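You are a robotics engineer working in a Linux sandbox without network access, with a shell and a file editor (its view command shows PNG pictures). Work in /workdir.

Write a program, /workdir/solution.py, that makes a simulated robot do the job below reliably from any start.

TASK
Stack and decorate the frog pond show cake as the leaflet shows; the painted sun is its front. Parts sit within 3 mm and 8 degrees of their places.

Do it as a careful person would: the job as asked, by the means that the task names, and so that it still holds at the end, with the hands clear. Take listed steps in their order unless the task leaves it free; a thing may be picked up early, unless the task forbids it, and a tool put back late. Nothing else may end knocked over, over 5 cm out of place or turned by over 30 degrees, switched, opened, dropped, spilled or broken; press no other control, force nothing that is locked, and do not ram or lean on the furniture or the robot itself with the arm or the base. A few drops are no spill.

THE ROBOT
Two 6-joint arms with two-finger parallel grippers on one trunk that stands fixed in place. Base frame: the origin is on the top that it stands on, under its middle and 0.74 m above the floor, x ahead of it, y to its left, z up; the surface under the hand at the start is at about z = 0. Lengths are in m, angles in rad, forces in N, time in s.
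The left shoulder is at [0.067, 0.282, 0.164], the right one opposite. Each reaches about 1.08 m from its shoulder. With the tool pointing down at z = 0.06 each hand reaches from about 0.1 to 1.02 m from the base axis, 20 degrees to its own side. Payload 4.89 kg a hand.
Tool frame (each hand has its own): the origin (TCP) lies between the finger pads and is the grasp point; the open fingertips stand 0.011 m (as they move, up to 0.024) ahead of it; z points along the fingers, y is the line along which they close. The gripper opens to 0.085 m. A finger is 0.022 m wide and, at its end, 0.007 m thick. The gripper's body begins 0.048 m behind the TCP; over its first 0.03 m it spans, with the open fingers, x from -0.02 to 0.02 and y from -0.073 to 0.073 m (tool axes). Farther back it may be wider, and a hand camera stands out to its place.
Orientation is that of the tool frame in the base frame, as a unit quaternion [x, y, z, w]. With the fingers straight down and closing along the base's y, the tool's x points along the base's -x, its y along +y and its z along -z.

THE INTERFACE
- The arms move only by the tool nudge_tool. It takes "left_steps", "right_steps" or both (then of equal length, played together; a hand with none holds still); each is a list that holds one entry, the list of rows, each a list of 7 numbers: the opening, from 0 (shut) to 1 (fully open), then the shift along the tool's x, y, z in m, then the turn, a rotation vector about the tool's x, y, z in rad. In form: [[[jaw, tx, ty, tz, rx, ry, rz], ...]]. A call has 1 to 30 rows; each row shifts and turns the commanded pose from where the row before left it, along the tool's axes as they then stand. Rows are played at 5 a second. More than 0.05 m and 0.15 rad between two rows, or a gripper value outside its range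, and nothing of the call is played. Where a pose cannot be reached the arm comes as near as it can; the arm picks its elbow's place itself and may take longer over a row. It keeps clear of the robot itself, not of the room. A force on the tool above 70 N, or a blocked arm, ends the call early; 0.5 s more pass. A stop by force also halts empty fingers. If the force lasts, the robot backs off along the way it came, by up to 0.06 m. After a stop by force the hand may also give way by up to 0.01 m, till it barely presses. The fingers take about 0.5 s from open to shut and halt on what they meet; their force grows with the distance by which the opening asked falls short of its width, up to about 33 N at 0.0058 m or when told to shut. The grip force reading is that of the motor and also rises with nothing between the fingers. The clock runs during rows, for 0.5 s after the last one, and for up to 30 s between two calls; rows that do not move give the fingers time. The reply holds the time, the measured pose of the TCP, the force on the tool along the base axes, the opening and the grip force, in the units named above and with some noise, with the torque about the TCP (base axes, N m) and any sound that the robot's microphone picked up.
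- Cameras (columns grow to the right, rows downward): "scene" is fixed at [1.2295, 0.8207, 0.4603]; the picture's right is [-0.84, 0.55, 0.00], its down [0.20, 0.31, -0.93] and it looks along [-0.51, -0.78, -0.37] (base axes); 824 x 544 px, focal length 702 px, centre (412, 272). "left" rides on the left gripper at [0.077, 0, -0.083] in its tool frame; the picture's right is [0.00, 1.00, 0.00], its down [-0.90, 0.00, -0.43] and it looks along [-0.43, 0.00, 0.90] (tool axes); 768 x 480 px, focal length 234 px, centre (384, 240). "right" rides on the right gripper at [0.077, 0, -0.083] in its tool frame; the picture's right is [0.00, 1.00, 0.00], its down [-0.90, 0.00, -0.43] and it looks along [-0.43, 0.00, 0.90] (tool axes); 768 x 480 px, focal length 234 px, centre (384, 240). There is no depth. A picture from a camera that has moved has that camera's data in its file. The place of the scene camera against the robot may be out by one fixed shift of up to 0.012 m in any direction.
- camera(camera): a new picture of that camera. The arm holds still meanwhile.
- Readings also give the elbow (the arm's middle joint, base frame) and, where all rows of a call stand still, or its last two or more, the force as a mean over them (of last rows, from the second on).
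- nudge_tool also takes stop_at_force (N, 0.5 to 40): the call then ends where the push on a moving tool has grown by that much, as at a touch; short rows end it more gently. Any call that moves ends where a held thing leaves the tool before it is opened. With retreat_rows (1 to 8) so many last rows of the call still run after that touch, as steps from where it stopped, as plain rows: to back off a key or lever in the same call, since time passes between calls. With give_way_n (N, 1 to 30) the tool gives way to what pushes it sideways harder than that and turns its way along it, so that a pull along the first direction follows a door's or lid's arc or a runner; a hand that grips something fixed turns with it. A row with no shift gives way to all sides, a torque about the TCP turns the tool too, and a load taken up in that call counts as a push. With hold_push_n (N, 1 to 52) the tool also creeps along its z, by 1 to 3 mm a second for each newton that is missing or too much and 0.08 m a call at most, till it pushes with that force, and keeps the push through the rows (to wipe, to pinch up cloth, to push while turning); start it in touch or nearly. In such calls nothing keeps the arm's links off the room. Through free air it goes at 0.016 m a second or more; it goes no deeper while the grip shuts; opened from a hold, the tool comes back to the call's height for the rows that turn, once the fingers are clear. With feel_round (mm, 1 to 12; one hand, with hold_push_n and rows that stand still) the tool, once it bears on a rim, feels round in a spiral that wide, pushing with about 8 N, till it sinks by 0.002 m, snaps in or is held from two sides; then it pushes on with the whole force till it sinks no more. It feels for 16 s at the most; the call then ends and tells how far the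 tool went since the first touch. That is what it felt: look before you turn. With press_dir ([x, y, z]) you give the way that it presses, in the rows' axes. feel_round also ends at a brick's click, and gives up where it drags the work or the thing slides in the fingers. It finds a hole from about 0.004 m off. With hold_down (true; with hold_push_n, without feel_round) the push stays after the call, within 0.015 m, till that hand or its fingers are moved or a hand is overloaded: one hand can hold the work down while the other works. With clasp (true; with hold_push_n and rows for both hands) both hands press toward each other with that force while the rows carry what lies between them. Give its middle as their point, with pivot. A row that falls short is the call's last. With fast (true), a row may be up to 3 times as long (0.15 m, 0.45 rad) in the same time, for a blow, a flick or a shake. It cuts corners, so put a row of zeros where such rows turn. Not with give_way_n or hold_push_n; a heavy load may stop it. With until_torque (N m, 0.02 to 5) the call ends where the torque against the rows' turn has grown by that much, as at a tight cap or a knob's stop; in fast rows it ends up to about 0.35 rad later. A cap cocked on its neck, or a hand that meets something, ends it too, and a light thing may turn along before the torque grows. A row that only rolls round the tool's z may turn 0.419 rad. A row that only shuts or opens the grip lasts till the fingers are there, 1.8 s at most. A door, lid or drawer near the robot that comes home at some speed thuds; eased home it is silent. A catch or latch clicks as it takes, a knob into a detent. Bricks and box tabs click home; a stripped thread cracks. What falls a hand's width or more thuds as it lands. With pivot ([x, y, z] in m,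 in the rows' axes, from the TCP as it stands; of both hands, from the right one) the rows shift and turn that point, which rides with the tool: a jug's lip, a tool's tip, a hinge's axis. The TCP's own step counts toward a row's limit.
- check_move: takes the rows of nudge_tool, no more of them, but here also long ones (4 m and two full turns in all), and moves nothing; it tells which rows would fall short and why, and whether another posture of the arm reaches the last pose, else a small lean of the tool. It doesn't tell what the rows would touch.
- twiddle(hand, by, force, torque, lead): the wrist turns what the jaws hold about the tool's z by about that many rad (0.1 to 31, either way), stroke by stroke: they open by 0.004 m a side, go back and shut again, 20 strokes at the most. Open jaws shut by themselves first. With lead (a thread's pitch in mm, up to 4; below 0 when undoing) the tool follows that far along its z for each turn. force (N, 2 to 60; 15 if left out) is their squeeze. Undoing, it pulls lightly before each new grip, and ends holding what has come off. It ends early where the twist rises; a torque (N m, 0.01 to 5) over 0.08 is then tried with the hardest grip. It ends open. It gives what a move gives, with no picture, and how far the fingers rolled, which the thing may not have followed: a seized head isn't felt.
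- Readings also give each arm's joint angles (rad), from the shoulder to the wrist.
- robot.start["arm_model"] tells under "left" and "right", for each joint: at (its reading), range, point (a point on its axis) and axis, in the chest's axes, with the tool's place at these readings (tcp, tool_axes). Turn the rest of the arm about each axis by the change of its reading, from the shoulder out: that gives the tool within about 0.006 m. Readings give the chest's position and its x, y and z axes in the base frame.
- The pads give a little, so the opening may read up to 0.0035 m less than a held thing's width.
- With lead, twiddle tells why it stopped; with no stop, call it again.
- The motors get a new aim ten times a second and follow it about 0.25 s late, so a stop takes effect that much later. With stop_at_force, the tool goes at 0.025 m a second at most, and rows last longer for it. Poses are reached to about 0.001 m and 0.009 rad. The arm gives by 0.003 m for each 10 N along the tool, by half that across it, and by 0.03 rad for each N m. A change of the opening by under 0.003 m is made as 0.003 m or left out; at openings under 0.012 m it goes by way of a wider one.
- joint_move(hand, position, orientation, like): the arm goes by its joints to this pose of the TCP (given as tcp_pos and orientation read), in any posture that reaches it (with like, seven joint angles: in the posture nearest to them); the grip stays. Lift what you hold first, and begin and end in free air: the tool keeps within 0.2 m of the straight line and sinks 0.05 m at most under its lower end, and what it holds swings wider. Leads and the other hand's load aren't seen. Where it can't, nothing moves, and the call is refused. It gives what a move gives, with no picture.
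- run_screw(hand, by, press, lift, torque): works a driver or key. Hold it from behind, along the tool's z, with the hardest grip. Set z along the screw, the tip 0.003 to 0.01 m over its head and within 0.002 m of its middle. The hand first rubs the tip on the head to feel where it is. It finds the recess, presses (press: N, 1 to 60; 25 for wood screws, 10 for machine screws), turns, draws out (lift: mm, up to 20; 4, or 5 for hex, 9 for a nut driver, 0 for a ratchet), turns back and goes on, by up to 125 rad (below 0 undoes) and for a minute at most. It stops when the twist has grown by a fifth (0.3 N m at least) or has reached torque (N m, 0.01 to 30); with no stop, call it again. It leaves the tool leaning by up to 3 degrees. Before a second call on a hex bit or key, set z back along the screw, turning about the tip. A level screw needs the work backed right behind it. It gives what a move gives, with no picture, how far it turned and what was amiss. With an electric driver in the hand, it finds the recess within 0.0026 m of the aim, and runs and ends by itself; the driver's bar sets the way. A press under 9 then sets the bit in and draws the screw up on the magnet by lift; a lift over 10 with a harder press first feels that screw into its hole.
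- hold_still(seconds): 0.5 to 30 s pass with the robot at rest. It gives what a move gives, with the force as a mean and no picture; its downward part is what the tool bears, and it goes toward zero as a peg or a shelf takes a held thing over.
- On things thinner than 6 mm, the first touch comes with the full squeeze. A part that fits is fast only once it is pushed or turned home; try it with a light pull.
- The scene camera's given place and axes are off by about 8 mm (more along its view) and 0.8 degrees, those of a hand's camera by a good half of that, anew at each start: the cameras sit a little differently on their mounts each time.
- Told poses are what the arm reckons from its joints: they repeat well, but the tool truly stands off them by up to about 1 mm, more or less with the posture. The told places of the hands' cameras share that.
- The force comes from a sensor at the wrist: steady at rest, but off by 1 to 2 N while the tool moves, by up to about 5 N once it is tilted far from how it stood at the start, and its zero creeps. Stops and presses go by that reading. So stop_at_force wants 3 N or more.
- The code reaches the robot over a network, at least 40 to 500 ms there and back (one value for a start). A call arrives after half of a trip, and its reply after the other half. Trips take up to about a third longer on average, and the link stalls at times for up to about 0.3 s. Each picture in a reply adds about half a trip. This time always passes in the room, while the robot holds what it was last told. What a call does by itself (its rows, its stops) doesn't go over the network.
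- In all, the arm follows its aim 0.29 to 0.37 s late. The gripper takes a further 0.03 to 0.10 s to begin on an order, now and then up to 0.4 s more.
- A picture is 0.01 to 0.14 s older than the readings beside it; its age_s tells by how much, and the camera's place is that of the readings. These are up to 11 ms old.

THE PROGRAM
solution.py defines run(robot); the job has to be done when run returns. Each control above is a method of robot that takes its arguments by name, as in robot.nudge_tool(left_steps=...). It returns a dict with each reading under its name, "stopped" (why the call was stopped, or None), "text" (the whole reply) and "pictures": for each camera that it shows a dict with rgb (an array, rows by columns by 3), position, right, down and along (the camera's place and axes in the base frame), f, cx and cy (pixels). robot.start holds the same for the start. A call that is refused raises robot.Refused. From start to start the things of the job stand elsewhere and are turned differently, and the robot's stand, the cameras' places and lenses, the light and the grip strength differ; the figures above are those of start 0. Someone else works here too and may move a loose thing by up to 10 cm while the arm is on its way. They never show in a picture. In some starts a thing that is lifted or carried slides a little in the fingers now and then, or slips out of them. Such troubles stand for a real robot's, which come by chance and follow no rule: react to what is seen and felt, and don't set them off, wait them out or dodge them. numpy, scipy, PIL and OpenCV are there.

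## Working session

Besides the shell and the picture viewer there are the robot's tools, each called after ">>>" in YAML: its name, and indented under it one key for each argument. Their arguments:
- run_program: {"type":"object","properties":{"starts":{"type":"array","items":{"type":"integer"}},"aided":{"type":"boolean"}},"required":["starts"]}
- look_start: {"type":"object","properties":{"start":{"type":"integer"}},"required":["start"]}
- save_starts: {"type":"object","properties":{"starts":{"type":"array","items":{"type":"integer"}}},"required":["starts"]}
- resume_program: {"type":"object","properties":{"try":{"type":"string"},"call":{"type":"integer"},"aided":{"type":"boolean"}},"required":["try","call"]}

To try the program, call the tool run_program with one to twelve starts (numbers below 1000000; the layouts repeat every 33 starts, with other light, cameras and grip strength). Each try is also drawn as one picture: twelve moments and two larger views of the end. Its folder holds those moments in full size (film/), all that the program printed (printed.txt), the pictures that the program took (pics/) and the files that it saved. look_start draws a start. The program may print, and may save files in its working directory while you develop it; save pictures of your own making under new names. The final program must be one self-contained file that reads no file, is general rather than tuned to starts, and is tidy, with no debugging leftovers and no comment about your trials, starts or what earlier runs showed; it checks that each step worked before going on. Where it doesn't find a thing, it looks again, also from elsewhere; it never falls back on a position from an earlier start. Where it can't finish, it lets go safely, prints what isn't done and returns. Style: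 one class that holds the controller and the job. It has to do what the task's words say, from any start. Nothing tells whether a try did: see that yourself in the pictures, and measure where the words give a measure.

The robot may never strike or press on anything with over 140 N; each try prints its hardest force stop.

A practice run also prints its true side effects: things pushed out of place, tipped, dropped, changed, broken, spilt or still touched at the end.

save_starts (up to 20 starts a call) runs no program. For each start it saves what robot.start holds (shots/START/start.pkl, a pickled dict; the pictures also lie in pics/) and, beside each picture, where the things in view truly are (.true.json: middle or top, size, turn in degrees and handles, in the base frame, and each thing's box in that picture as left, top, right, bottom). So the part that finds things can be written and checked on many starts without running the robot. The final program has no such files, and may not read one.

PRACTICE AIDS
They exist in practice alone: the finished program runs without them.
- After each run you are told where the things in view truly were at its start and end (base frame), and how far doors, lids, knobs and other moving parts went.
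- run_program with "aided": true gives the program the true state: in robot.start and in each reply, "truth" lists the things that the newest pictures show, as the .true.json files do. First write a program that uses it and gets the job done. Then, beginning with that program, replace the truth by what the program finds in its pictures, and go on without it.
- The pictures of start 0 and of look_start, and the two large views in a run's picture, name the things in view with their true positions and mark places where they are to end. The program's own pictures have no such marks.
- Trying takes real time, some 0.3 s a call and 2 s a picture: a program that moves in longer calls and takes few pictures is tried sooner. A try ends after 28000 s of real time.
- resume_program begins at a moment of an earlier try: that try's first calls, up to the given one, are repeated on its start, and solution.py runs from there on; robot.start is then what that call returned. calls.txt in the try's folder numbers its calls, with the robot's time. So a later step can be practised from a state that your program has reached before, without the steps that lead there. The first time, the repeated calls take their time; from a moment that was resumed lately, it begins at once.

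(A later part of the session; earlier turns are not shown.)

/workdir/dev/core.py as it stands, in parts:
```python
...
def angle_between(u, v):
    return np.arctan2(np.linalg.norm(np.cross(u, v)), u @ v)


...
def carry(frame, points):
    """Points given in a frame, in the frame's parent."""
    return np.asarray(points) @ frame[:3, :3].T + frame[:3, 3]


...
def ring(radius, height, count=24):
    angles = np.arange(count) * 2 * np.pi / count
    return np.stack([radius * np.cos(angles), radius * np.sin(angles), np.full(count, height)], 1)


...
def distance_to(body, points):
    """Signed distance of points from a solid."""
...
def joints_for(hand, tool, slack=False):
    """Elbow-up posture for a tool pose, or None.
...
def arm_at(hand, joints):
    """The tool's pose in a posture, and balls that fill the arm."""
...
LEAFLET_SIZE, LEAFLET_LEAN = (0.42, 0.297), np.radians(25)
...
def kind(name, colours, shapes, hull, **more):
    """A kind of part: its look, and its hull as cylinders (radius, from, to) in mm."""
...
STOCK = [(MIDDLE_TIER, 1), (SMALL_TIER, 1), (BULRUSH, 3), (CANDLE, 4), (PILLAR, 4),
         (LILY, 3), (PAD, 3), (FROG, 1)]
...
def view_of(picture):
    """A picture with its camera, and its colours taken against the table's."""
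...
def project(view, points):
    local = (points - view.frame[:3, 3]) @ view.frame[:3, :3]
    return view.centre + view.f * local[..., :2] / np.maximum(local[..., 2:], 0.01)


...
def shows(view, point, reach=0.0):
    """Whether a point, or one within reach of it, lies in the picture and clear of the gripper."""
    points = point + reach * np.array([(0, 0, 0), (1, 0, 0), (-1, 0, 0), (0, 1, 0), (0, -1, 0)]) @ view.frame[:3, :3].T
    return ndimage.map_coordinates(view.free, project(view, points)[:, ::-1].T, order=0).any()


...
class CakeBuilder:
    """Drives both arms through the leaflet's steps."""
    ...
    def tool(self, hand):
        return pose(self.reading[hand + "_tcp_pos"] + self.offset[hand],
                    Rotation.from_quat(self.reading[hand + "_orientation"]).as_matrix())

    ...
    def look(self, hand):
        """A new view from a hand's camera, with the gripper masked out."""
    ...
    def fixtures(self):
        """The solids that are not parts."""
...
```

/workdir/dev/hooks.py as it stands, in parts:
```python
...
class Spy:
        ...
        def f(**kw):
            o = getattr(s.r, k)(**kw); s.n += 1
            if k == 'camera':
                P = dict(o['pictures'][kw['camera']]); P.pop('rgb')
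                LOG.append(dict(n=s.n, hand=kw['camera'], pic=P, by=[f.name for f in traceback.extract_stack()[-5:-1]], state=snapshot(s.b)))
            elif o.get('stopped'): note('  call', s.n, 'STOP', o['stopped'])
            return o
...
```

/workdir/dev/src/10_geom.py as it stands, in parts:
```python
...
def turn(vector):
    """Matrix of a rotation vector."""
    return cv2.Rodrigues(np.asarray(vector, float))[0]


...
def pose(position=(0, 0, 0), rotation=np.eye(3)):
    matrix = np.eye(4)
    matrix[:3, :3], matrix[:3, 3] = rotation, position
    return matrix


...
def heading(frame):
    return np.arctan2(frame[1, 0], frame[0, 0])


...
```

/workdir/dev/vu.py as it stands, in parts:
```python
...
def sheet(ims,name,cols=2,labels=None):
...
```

>>> run_program:
  starts: [0,1,3]

```text
start 0: the program ran to its end; ended at 249 s after 59 calls; force stops 0; side effects: none; picture: runs/006_start0/film.png
truly, at the start (base frame, m): show cake base middle [0.717, 0.062, 0.041], turned -105.0 degrees; middle cake tier middle [0.647, -0.322, 0.047], turned 6.0 degrees; small cake tier middle [0.834, -0.338, 0.023], turned -179.0 degrees; cake candle middle [0.845, -0.21, 0.043], turned 85.0 degrees; cake candle middle [0.85, -0.157, 0.043], turned 85.0 degrees; cake candle middle [0.791, -0.206, 0.043], turned 85.0 degrees; cake candle middle [0.796, -0.152, 0.043], turned 85.0 degrees; cake pillar middle [0.814, -0.272, 0.034], turned -75.0 degrees; cake pillar middle [0.602, -0.121, 0.034], turned 117.0 degrees; cake pillar middle [0.906, -0.189, 0.034], turned -131.0 degrees; cake pillar middle [0.923, -0.112, 0.034], turned 109.0 degrees; sugar lily pad middle [0.928, 0.272, 0.014], turned -171.0 degrees; sugar lily pad middle [0.645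, 0.477, 0.014], turned 46.0 degrees; sugar lily pad middle [0.935, 0.181, 0.014], turned 83.0 degrees; sugar water lily middle [0.925, -0.051, 0.018], turned -105.0 degrees; sugar water lily middle [0.55, 0.349, 0.018], turned -58.0 degrees
truly, at the end (base frame, m): show cake base middle [0.717, 0.062, 0.041], turned -105.0 degrees; middle cake tier middle [0.647, -0.322, 0.047], turned 6.0 degrees; small cake tier middle [0.834, -0.338, 0.023], turned -179.0 degrees; cake candle middle [0.845, -0.21, 0.043], turned 85.0 degrees; cake candle middle [0.85, -0.157, 0.043], turned 85.0 degrees; cake candle middle [0.791, -0.206, 0.043], turned 85.0 degrees; cake candle middle [0.796, -0.152, 0.043], turned 85.0 degrees; cake pillar middle [0.814, -0.272, 0.034], turned -75.0 degrees; cake pillar middle [0.602, -0.121, 0.034], turned 117.0 degrees; cake pillar middle [0.906, -0.189, 0.034], turned -131.0 degrees; cake pillar middle [0.923, -0.112, 0.034], turned 109.0 degrees; sugar lily pad middle [0.928, 0.272, 0.014], turned -171.0 degrees; sugar lily pad middle [0.645, 0.477, 0.014], turned 46.0 degrees; sugar lily pad middle [0.935, 0.181, 0.014], turned 83.0 degrees; sugar water lily middle [0.925, -0.051, 0.018], turned -105.0 degrees; sugar water lily middle [0.55, 0.349, 0.018], turned -58.0 degrees
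19 ['bulrush']

start 1: the program ran to its end; ended at 91 s after 42 calls; force stops 0; side effects: none; picture: runs/006_start1/film.png
truly, at the start (base frame, m): show cake base middle [0.651, 0.05, 0.041], turned -5.0 degrees; middle cake tier middle [0.652, -0.385, 0.047], turned 19.0 degrees; small cake tier middle [0.763, -0.16, 0.023], turned 139.0 degrees; cake candle middle [0.673, -0.184, 0.043], turned 88.0 degrees; cake candle middle [0.675, -0.13, 0.043], turned 88.0 degrees; cake candle middle [0.619, -0.182, 0.043], turned 88.0 degrees; cake candle middle [0.621, -0.128, 0.043], turned 88.0 degrees; cake pillar middle [0.468, -0.271, 0.034], turned -59.0 degrees; cake pillar middle [0.75, -0.24, 0.034], turned 156.0 degrees; cake pillar middle [0.544, -0.237, 0.034], turned 176.0 degrees; cake pillar middle [0.396, 0.113, 0.034], turned -129.0 degrees; sugar lily pad middle [0.353, 0.419, 0.014], turned -124.0 degrees; sugar lily pad middle [0.458, 0.233, 0.014], turned -128.0 degrees; sugar lily pad middle [0.775, 0.359, 0.009], turned -176.0 degrees; sugar water lily middle [0.43, 0.461, 0.018], turned 71.0 degrees; sugar water lily middle [0.683, 0.406, 0.01], turned -82.0 degrees
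truly, at the end (base frame, m): show cake base middle [0.651, 0.05, 0.041], turned -5.0 degrees; middle cake tier middle [0.652, -0.385, 0.047], turned 19.0 degrees; small cake tier middle [0.763, -0.16, 0.023], turned 139.0 degrees; cake candle middle [0.673, -0.184, 0.043], turned 88.0 degrees; cake candle middle [0.675, -0.13, 0.043], turned 88.0 degrees; cake candle middle [0.619, -0.182, 0.043], turned 88.0 degrees; cake candle middle [0.621, -0.128, 0.043], turned 88.0 degrees; cake pillar middle [0.468, -0.271, 0.034], turned -59.0 degrees; cake pillar middle [0.75, -0.24, 0.034], turned 156.0 degrees; cake pillar middle [0.544, -0.237, 0.034], turned 176.0 degrees; cake pillar middle [0.396, 0.113, 0.034], turned -129.0 degrees; sugar lily pad middle [0.353, 0.419, 0.014], turned -124.0 degrees; sugar lily pad middle [0.458, 0.233, 0.014], turned -128.0 degrees; sugar lily pad middle [0.775, 0.359, 0.009], turned -176.0 degrees; sugar water lily middle [0.43, 0.461, 0.018], turned 71.0 degrees; sugar water lily middle [0.683, 0.406, 0.01], turned -82.0 degrees
20 []

start 3: the program ran to its end; ended at 30 s after 17 calls; force stops 0; side effects: show cake leaflet is still touched; picture: runs/006_start3/film.png
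truly, at the start (base frame, m): show cake base middle [0.783, 0.048, 0.041], turned 90.0 degrees; middle cake tier middle [0.597, -0.305, 0.047], turned -159.0 degrees; small cake tier middle [0.756, -0.286, 0.023], turned -160.0 degrees; cake candle middle [0.853, -0.181, 0.043], turned 86.0 degrees; cake candle middle [0.857, -0.127, 0.043], turned 86.0 degrees; cake candle middle [0.799, -0.177, 0.043], turned 86.0 degrees; cake candle middle [0.803, -0.123, 0.043], turned 86.0 degrees; cake pillar middle [0.906, -0.259, 0.034], turned -68.0 degrees; cake pillar middle [0.632, 0.096, 0.034], turned 12.0 degrees; cake pillar middle [0.978, -0.044, 0.034], turned -36.0 degrees; cake pillar middle [0.689, -0.256, 0.01], turned 1.0 degrees; sugar lily pad middle [0.595, 0.407, 0.014], turned -147.0 degrees; sugar lily pad middle [0.727, 0.479, 0.014], turned -149.0 degrees; sugar lily pad middle [0.853, 0.493, 0.014], turned 72.0 degrees; sugar water lily middle [0.88, 0.411, 0.023], turned 171.0 degrees; sugar water lily middle [0.65, 0.253, 0.018], turned 161.0 degrees
truly, at the end (base frame, m): show cake base middle [0.783, 0.048, 0.041], turned 90.0 degrees; middle cake tier middle [0.597, -0.305, 0.047], turned -159.0 degrees; small cake tier middle [0.756, -0.286, 0.023], turned -160.0 degrees; cake candle middle [0.853, -0.181, 0.043], turned 86.0 degrees; cake candle middle [0.857, -0.127, 0.043], turned 86.0 degrees; cake candle middle [0.799, -0.177, 0.043], turned 86.0 degrees; cake candle middle [0.803, -0.123, 0.043], turned 86.0 degrees; cake pillar middle [0.906, -0.259, 0.034], turned -68.0 degrees; cake pillar middle [0.632, 0.096, 0.034], turned 12.0 degrees; cake pillar middle [0.978, -0.044, 0.034], turned -36.0 degrees; cake pillar middle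 [0.689, -0.256, 0.01], turned 1.0 degrees; sugar lily pad middle [0.595, 0.407, 0.014], turned -147.0 degrees; sugar lily pad middle [0.727, 0.479, 0.014], turned -149.0 degrees; sugar lily pad middle [0.853, 0.493, 0.014], turned 72.0 degrees; sugar water lily middle [0.88, 0.411, 0.023], turned 171.0 degrees; sugar water lily middle [0.65, 0.253, 0.018], turned 161.0 degrees
    ~~~~~~~~~^^^^^^^^^^^
  File "solution.py", line 986, in move
    raise Setback(f"the {hand} hand was stopped: {stopped}")
<run_path>.Setback: the left hand was stopped: stopped in row 9 (left hand): the arm was blocked (upper arm on something outside); the commanded pose is now the measured one
```

```bash
cd /workdir/dev; cat > lg.py <<'E'
from core import *
import core,pickle,glob,json,os,sys,time
from PIL import Image
from vu import sheet
np.set_printoptions(precision=4,suppress=True,linewidth=200)
KINDS={k.name:k for k,_ in STOCK}
class Fake:
    def __init__(s,st,pic): s.start=st['reading'];s.pic=pic
    def camera(s,camera): return {'pictures':{camera:s.pic}}
class Run:
    def __init__(s,name):
        s.dir=sorted(glob.glob(f'/workdir/runs/{name}'))[-1];s.L=pickle.load(open(s.dir+'/log.pkl','rb'))
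        s.files=sorted((f for f in glob.glob(s.dir+'/pics/*.png') if not os.path.basename(f).startswith('000_')),key=lambda f:int(os.path.basename(f).split('_')[0]))
    def builder(s,i=-1,pic=None):
        st=pickle.loads(pickle.dumps(s.L[i]['state']));b=CakeBuilder(Fake(st,pic))
        for k in('opening','mount','offset','cake','table','leaflet','boards'): setattr(b,k,st[k])
        b.parts=[Record(**{**p,'kind':KINDS[p['kind']]}) for p in st['parts']]
        b.held={h:None if j is None else b.parts[j] for h,j in st['held'].items()}
        return b
    def rgb(s,i): return np.array(Image.open(s.files[i]).convert('RGB'))
    def view(s,i):
        e=s.L[i];pic=dict(e['pic'],rgb=s.rgb(i));b=s.builder(i,pic);f=s.L[-1]['state'];b.mount,b.offset=f['mount'],f['offset']
        v=b.look(e['hand']) if e['hand']!='scene' else view_of(pic);v.rgb=pic['rgb'];v.hand=e['hand']
        if e['hand']!='scene': v.tool=b.tool(e['hand'])
        return v
def outline(v,parts=(),bodies=(),k=2):
    im=cv2.resize(v.rgb,None,fx=k,fy=k,interpolation=cv2.INTER_CUBIC)
    def poly(P,c):
        if ((P-v.frame[:3,3])@v.frame[:3,2]).min()<0.02: return
        px=(project(v,P)+.5)*k-.5;cv2.polylines(im,[cv2.convexHull((np.clip(px,-3000,3000)*8).astype(np.int32))],True,c,1,cv2.LINE_AA,3)
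    for p in parts:
        for sh in p.kind.shapes: poly(carry(p.frame,sh[0]),(0,0,255))
    for b in bodies:
        h=b.half;poly(carry(b.frame,np.vstack([ring(h[0],-h[1]),ring(h[0],h[1])]) if len(h)==2 else h*(2*np.indices((2,2,2)).reshape(3,-1).T-1)),(255,0,0))
    return im
def crop(v,pt,size=0.05,parts=(),px=300):
    c=project(v,pt);r=size*v.f/np.linalg.norm(pt-v.frame[:3,3]);k=px/(2*r)
    w=Record(frame=v.frame,f=v.f*k,centre=(v.centre-c)*k+px/2)
    w.rgb=cv2.warpAffine(v.rgb,np.array([[k,0,px/2-k*c[0]],[0,k,px/2-k*c[1]]]),(px,px),flags=cv2.INTER_CUBIC)
    return outline(w,parts,k=1)
def deg(f): return round(np.degrees(angle_between(Z,f[:3,2])),1)
E
python - <<'E'
from lg import *
r=Run('006_start3');b=r.builder();print(len(r.L),len(r.files));print(b.leaflet,b.cake.frame[:3,3],b.table.half)
t=b.tool('left');j=joints_for('left',t,True);print(t,j,b.reading['left_joint angles'],b.reading['left_elbow'])
a=arm_at('left',j)[1]
for bd in b.fixtures()[:4]:
    d=distance_to(bd,a[:,:3])-a[:,3];print(d.min(),d.argmin())
print(open(r.dir+'/calls.txt').read()[-200:])
v=r.view(1);s=r.view(0);sheet([outline(v,bodies=b.fixtures()[2:4],k=1),outline(s,bodies=b.fixtures()[2:4],k=1),np.array(Image.open(sorted(glob.glob(r.dir+'/film/*'))[-1]).convert('RGB'))[:600,:824]],'a',2)
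print(sorted(os.listdir(r.dir+'/film')))
E
```

```text
8 7
[[ 0.9922  0.1247  0.      0.5641]
 [-0.1247  0.9922  0.      0.0469]
 [ 0.      0.      1.      0.    ]
 [ 0.      0.      0.      1.    ]] [0.7823 0.0489 0.082 ] [0.6015 0.345 ]
[[-0.8164 -0.5775  0.0006  0.9218]
 [-0.5775  0.8164 -0.0019  0.305 ]
 [ 0.0006 -0.0019 -1.      0.2183]
 [ 0.      0.      0.      1.    ]] [ 0.0226  1.1252  0.1531 -0.0006 -0.0019 -0.5931] [-0.023, 1.114, 0.0, 0.185, 1.299, 1.569, 0.593] [0.441, 0.4219, 0.3519]
0.2153569047309022 9
0.7667121773698455 26
0.020699080567606255 26
0.13843358291521643 15
s nudge_tool
8 9.9 s camera
9 13.3 s nudge_tool
10 13.3 s camera
11 17.0 s nudge_tool
12 17.0 s camera
13 21.2 s nudge_tool
14 21.3 s camera
15 26.3 s nudge_tool
16 26.3 s camera
17 29.5 s nudge_tool

['00_0s.png', '01_0s.png', '02_2s.png', '03_2s.png', '04_10s.png', '05_10s.png', '06_17s.png', '07_17s.png', '08_26s.png', '09_26s.png', '10_30s.png', '11_30s.png']
```

View /workdir/v/a.png

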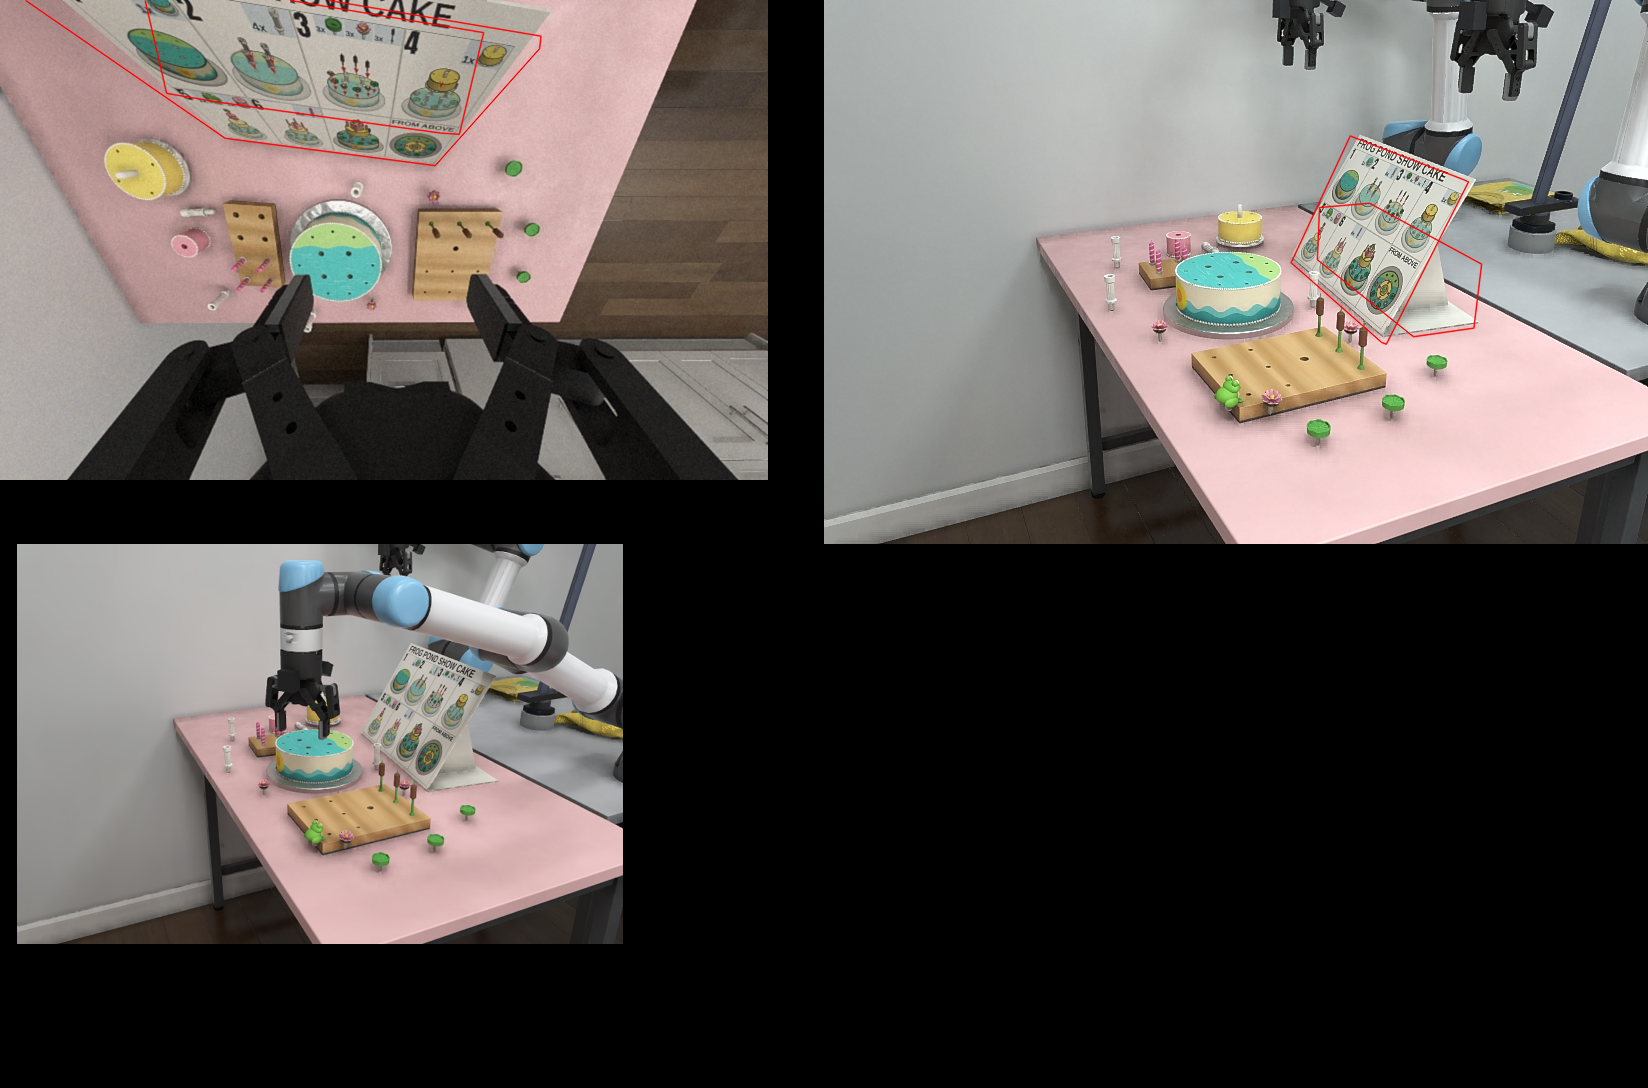

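```bash
cd /workdir/dev; python - <<'E'
from lg import *
ims=[]
for name,idx in(('006_start3',[1]),('006_start0',[1]),('006_start1',[1,'r'])):
  r=Run(name);b=r.builder()
  for i in idx:
    if i=='r': i=next(k for k,e in enumerate(r.L) if e['hand']=='right')
    v=r.view(i);F=b.leaflet@pose(rotation=turn(-Y*LEAFLET_LEAN))
    ys,zs=np.meshgrid(np.arange(-.26,.26,.0007),np.arange(.36,-.02,-.0007));P=carry(F,np.dstack([0*ys,ys,zs]))
    im=cv2.remap(v.rgb,project(v,P).astype(np.float32),None,cv2.INTER_CUBIC)
    for y in(-.21,.21): im[:,int((y+.26)/.0007)]=(255,0,0)
    for z in(0,.297,.32): im[int((.36-z)/.0007)]=(255,0,0)
    ims.append(im);print(name,b.leaflet[:3,3],np.degrees(heading(b.leaflet)),v.frame[:3,3])
sheet(ims,'a',2)
E
```

```text
006_start3 [0.5641 0.0469 0.    ] -7.162959349099579 [0.5247 0.1468 0.5049]
006_start0 [ 0.507  -0.0109  0.    ] -4.162627307196604 [0.4759 0.1515 0.4998]
006_start1 [0.3374 0.003  0.    ] 1.4274380192912723 [0.424  0.1469 0.4992]
006_start1 [0.3374 0.003  0.    ] 1.4274380192912723 [ 0.4118 -0.1538  0.4898]
```

View /workdir/v/a.png

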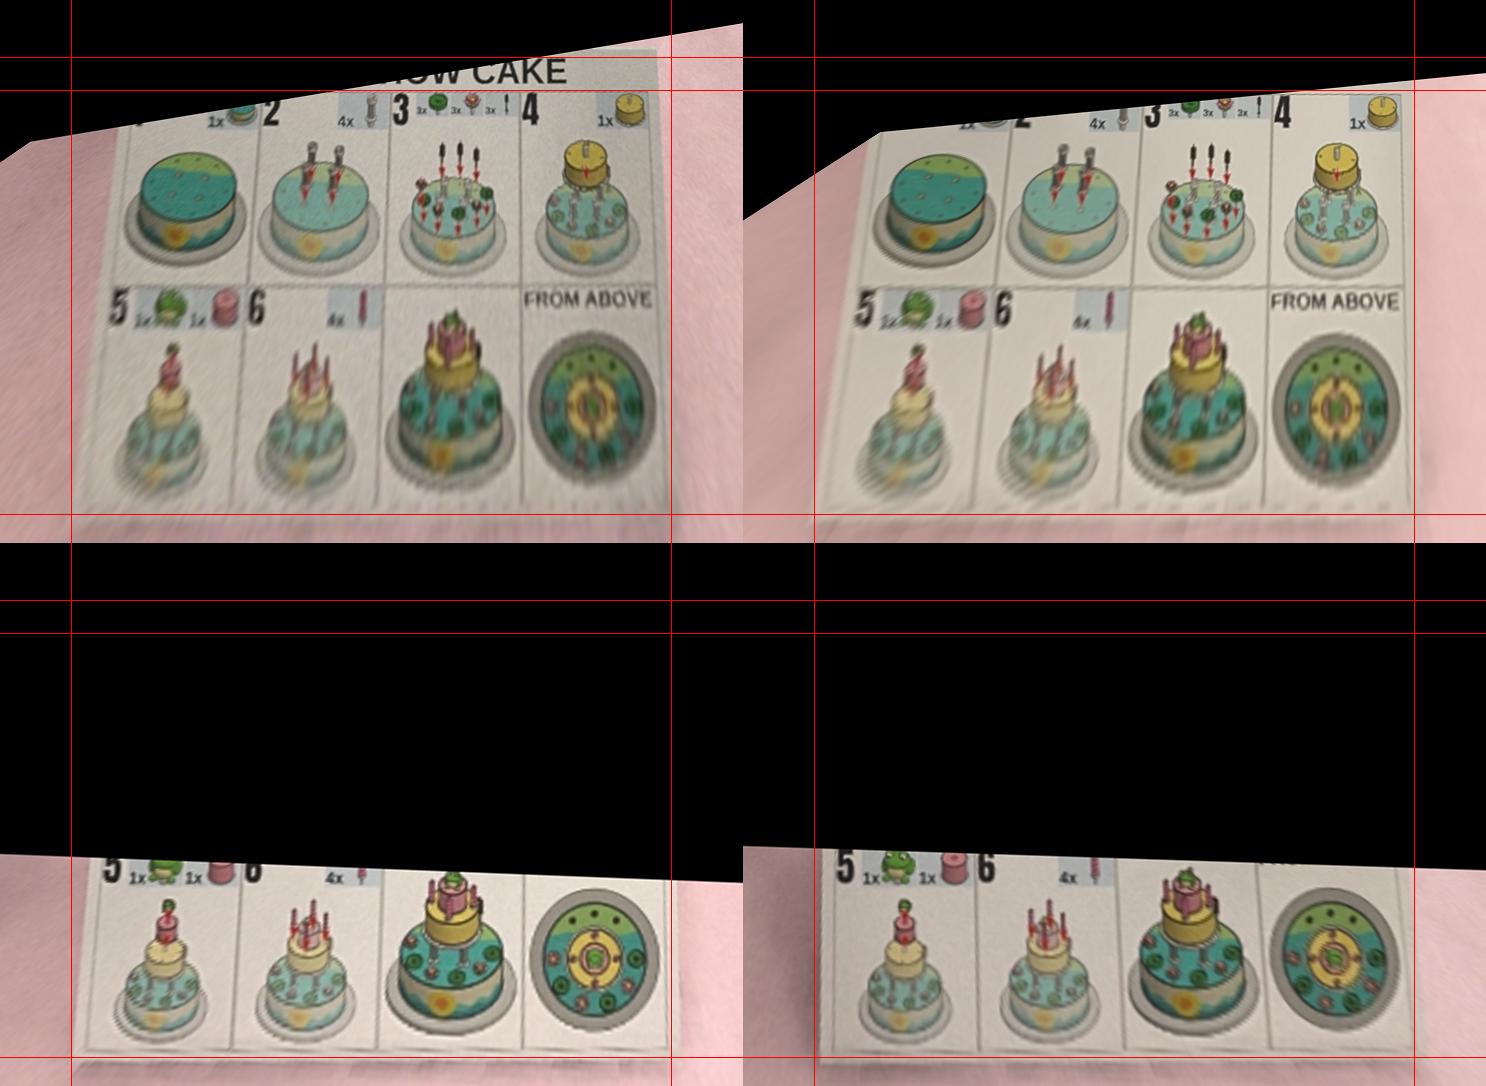

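```bash
cd /workdir/dev; python - <<'E'
from lg import *
ims=[]
for name in('006_start0','006_start1'):
  r=Run(name);b=r.builder()
  C=lambda lean,h=0.297:carry(b.leaflet@pose(rotation=turn(-Y*np.radians(lean))),[(0,-.21,0),(0,.21,0),(0,.21,h),(0,-.21,h)])
  for i in range(1,len(r.files)):
    v=r.view(i)
    if any(shows(v,p) and (p-v.frame[:3,3])@v.frame[:3,2]>0.05 for p in C(28)[2:]) and len(ims)<6:
        im=v.rgb.copy()
        for lean,c in((25,(255,0,0)),(30,(0,0,255))):
            Q=C(lean)
            for a,d in zip(Q,np.roll(Q,1,0)):
                P=np.linspace(a,d,30);P=P[(P-v.frame[:3,3])@v.frame[:3,2]>0.03]
                if len(P): cv2.polylines(im,[(project(v,P)*8).astype(np.int32)],False,c,1,cv2.LINE_AA,3)
        ims.append(im);print(name,i)
sheet(ims,'a',2)
E
```

```text
Traceback (most recent call last):
  File "<stdin>", line 16, in <module>
  File "/workdir/dev/vu.py", line 4, in sheet
    h=max(i.shape[0] for i in ims);w=max(i.shape[1] for i in ims)
ValueError: max() iterable argument is empty
```

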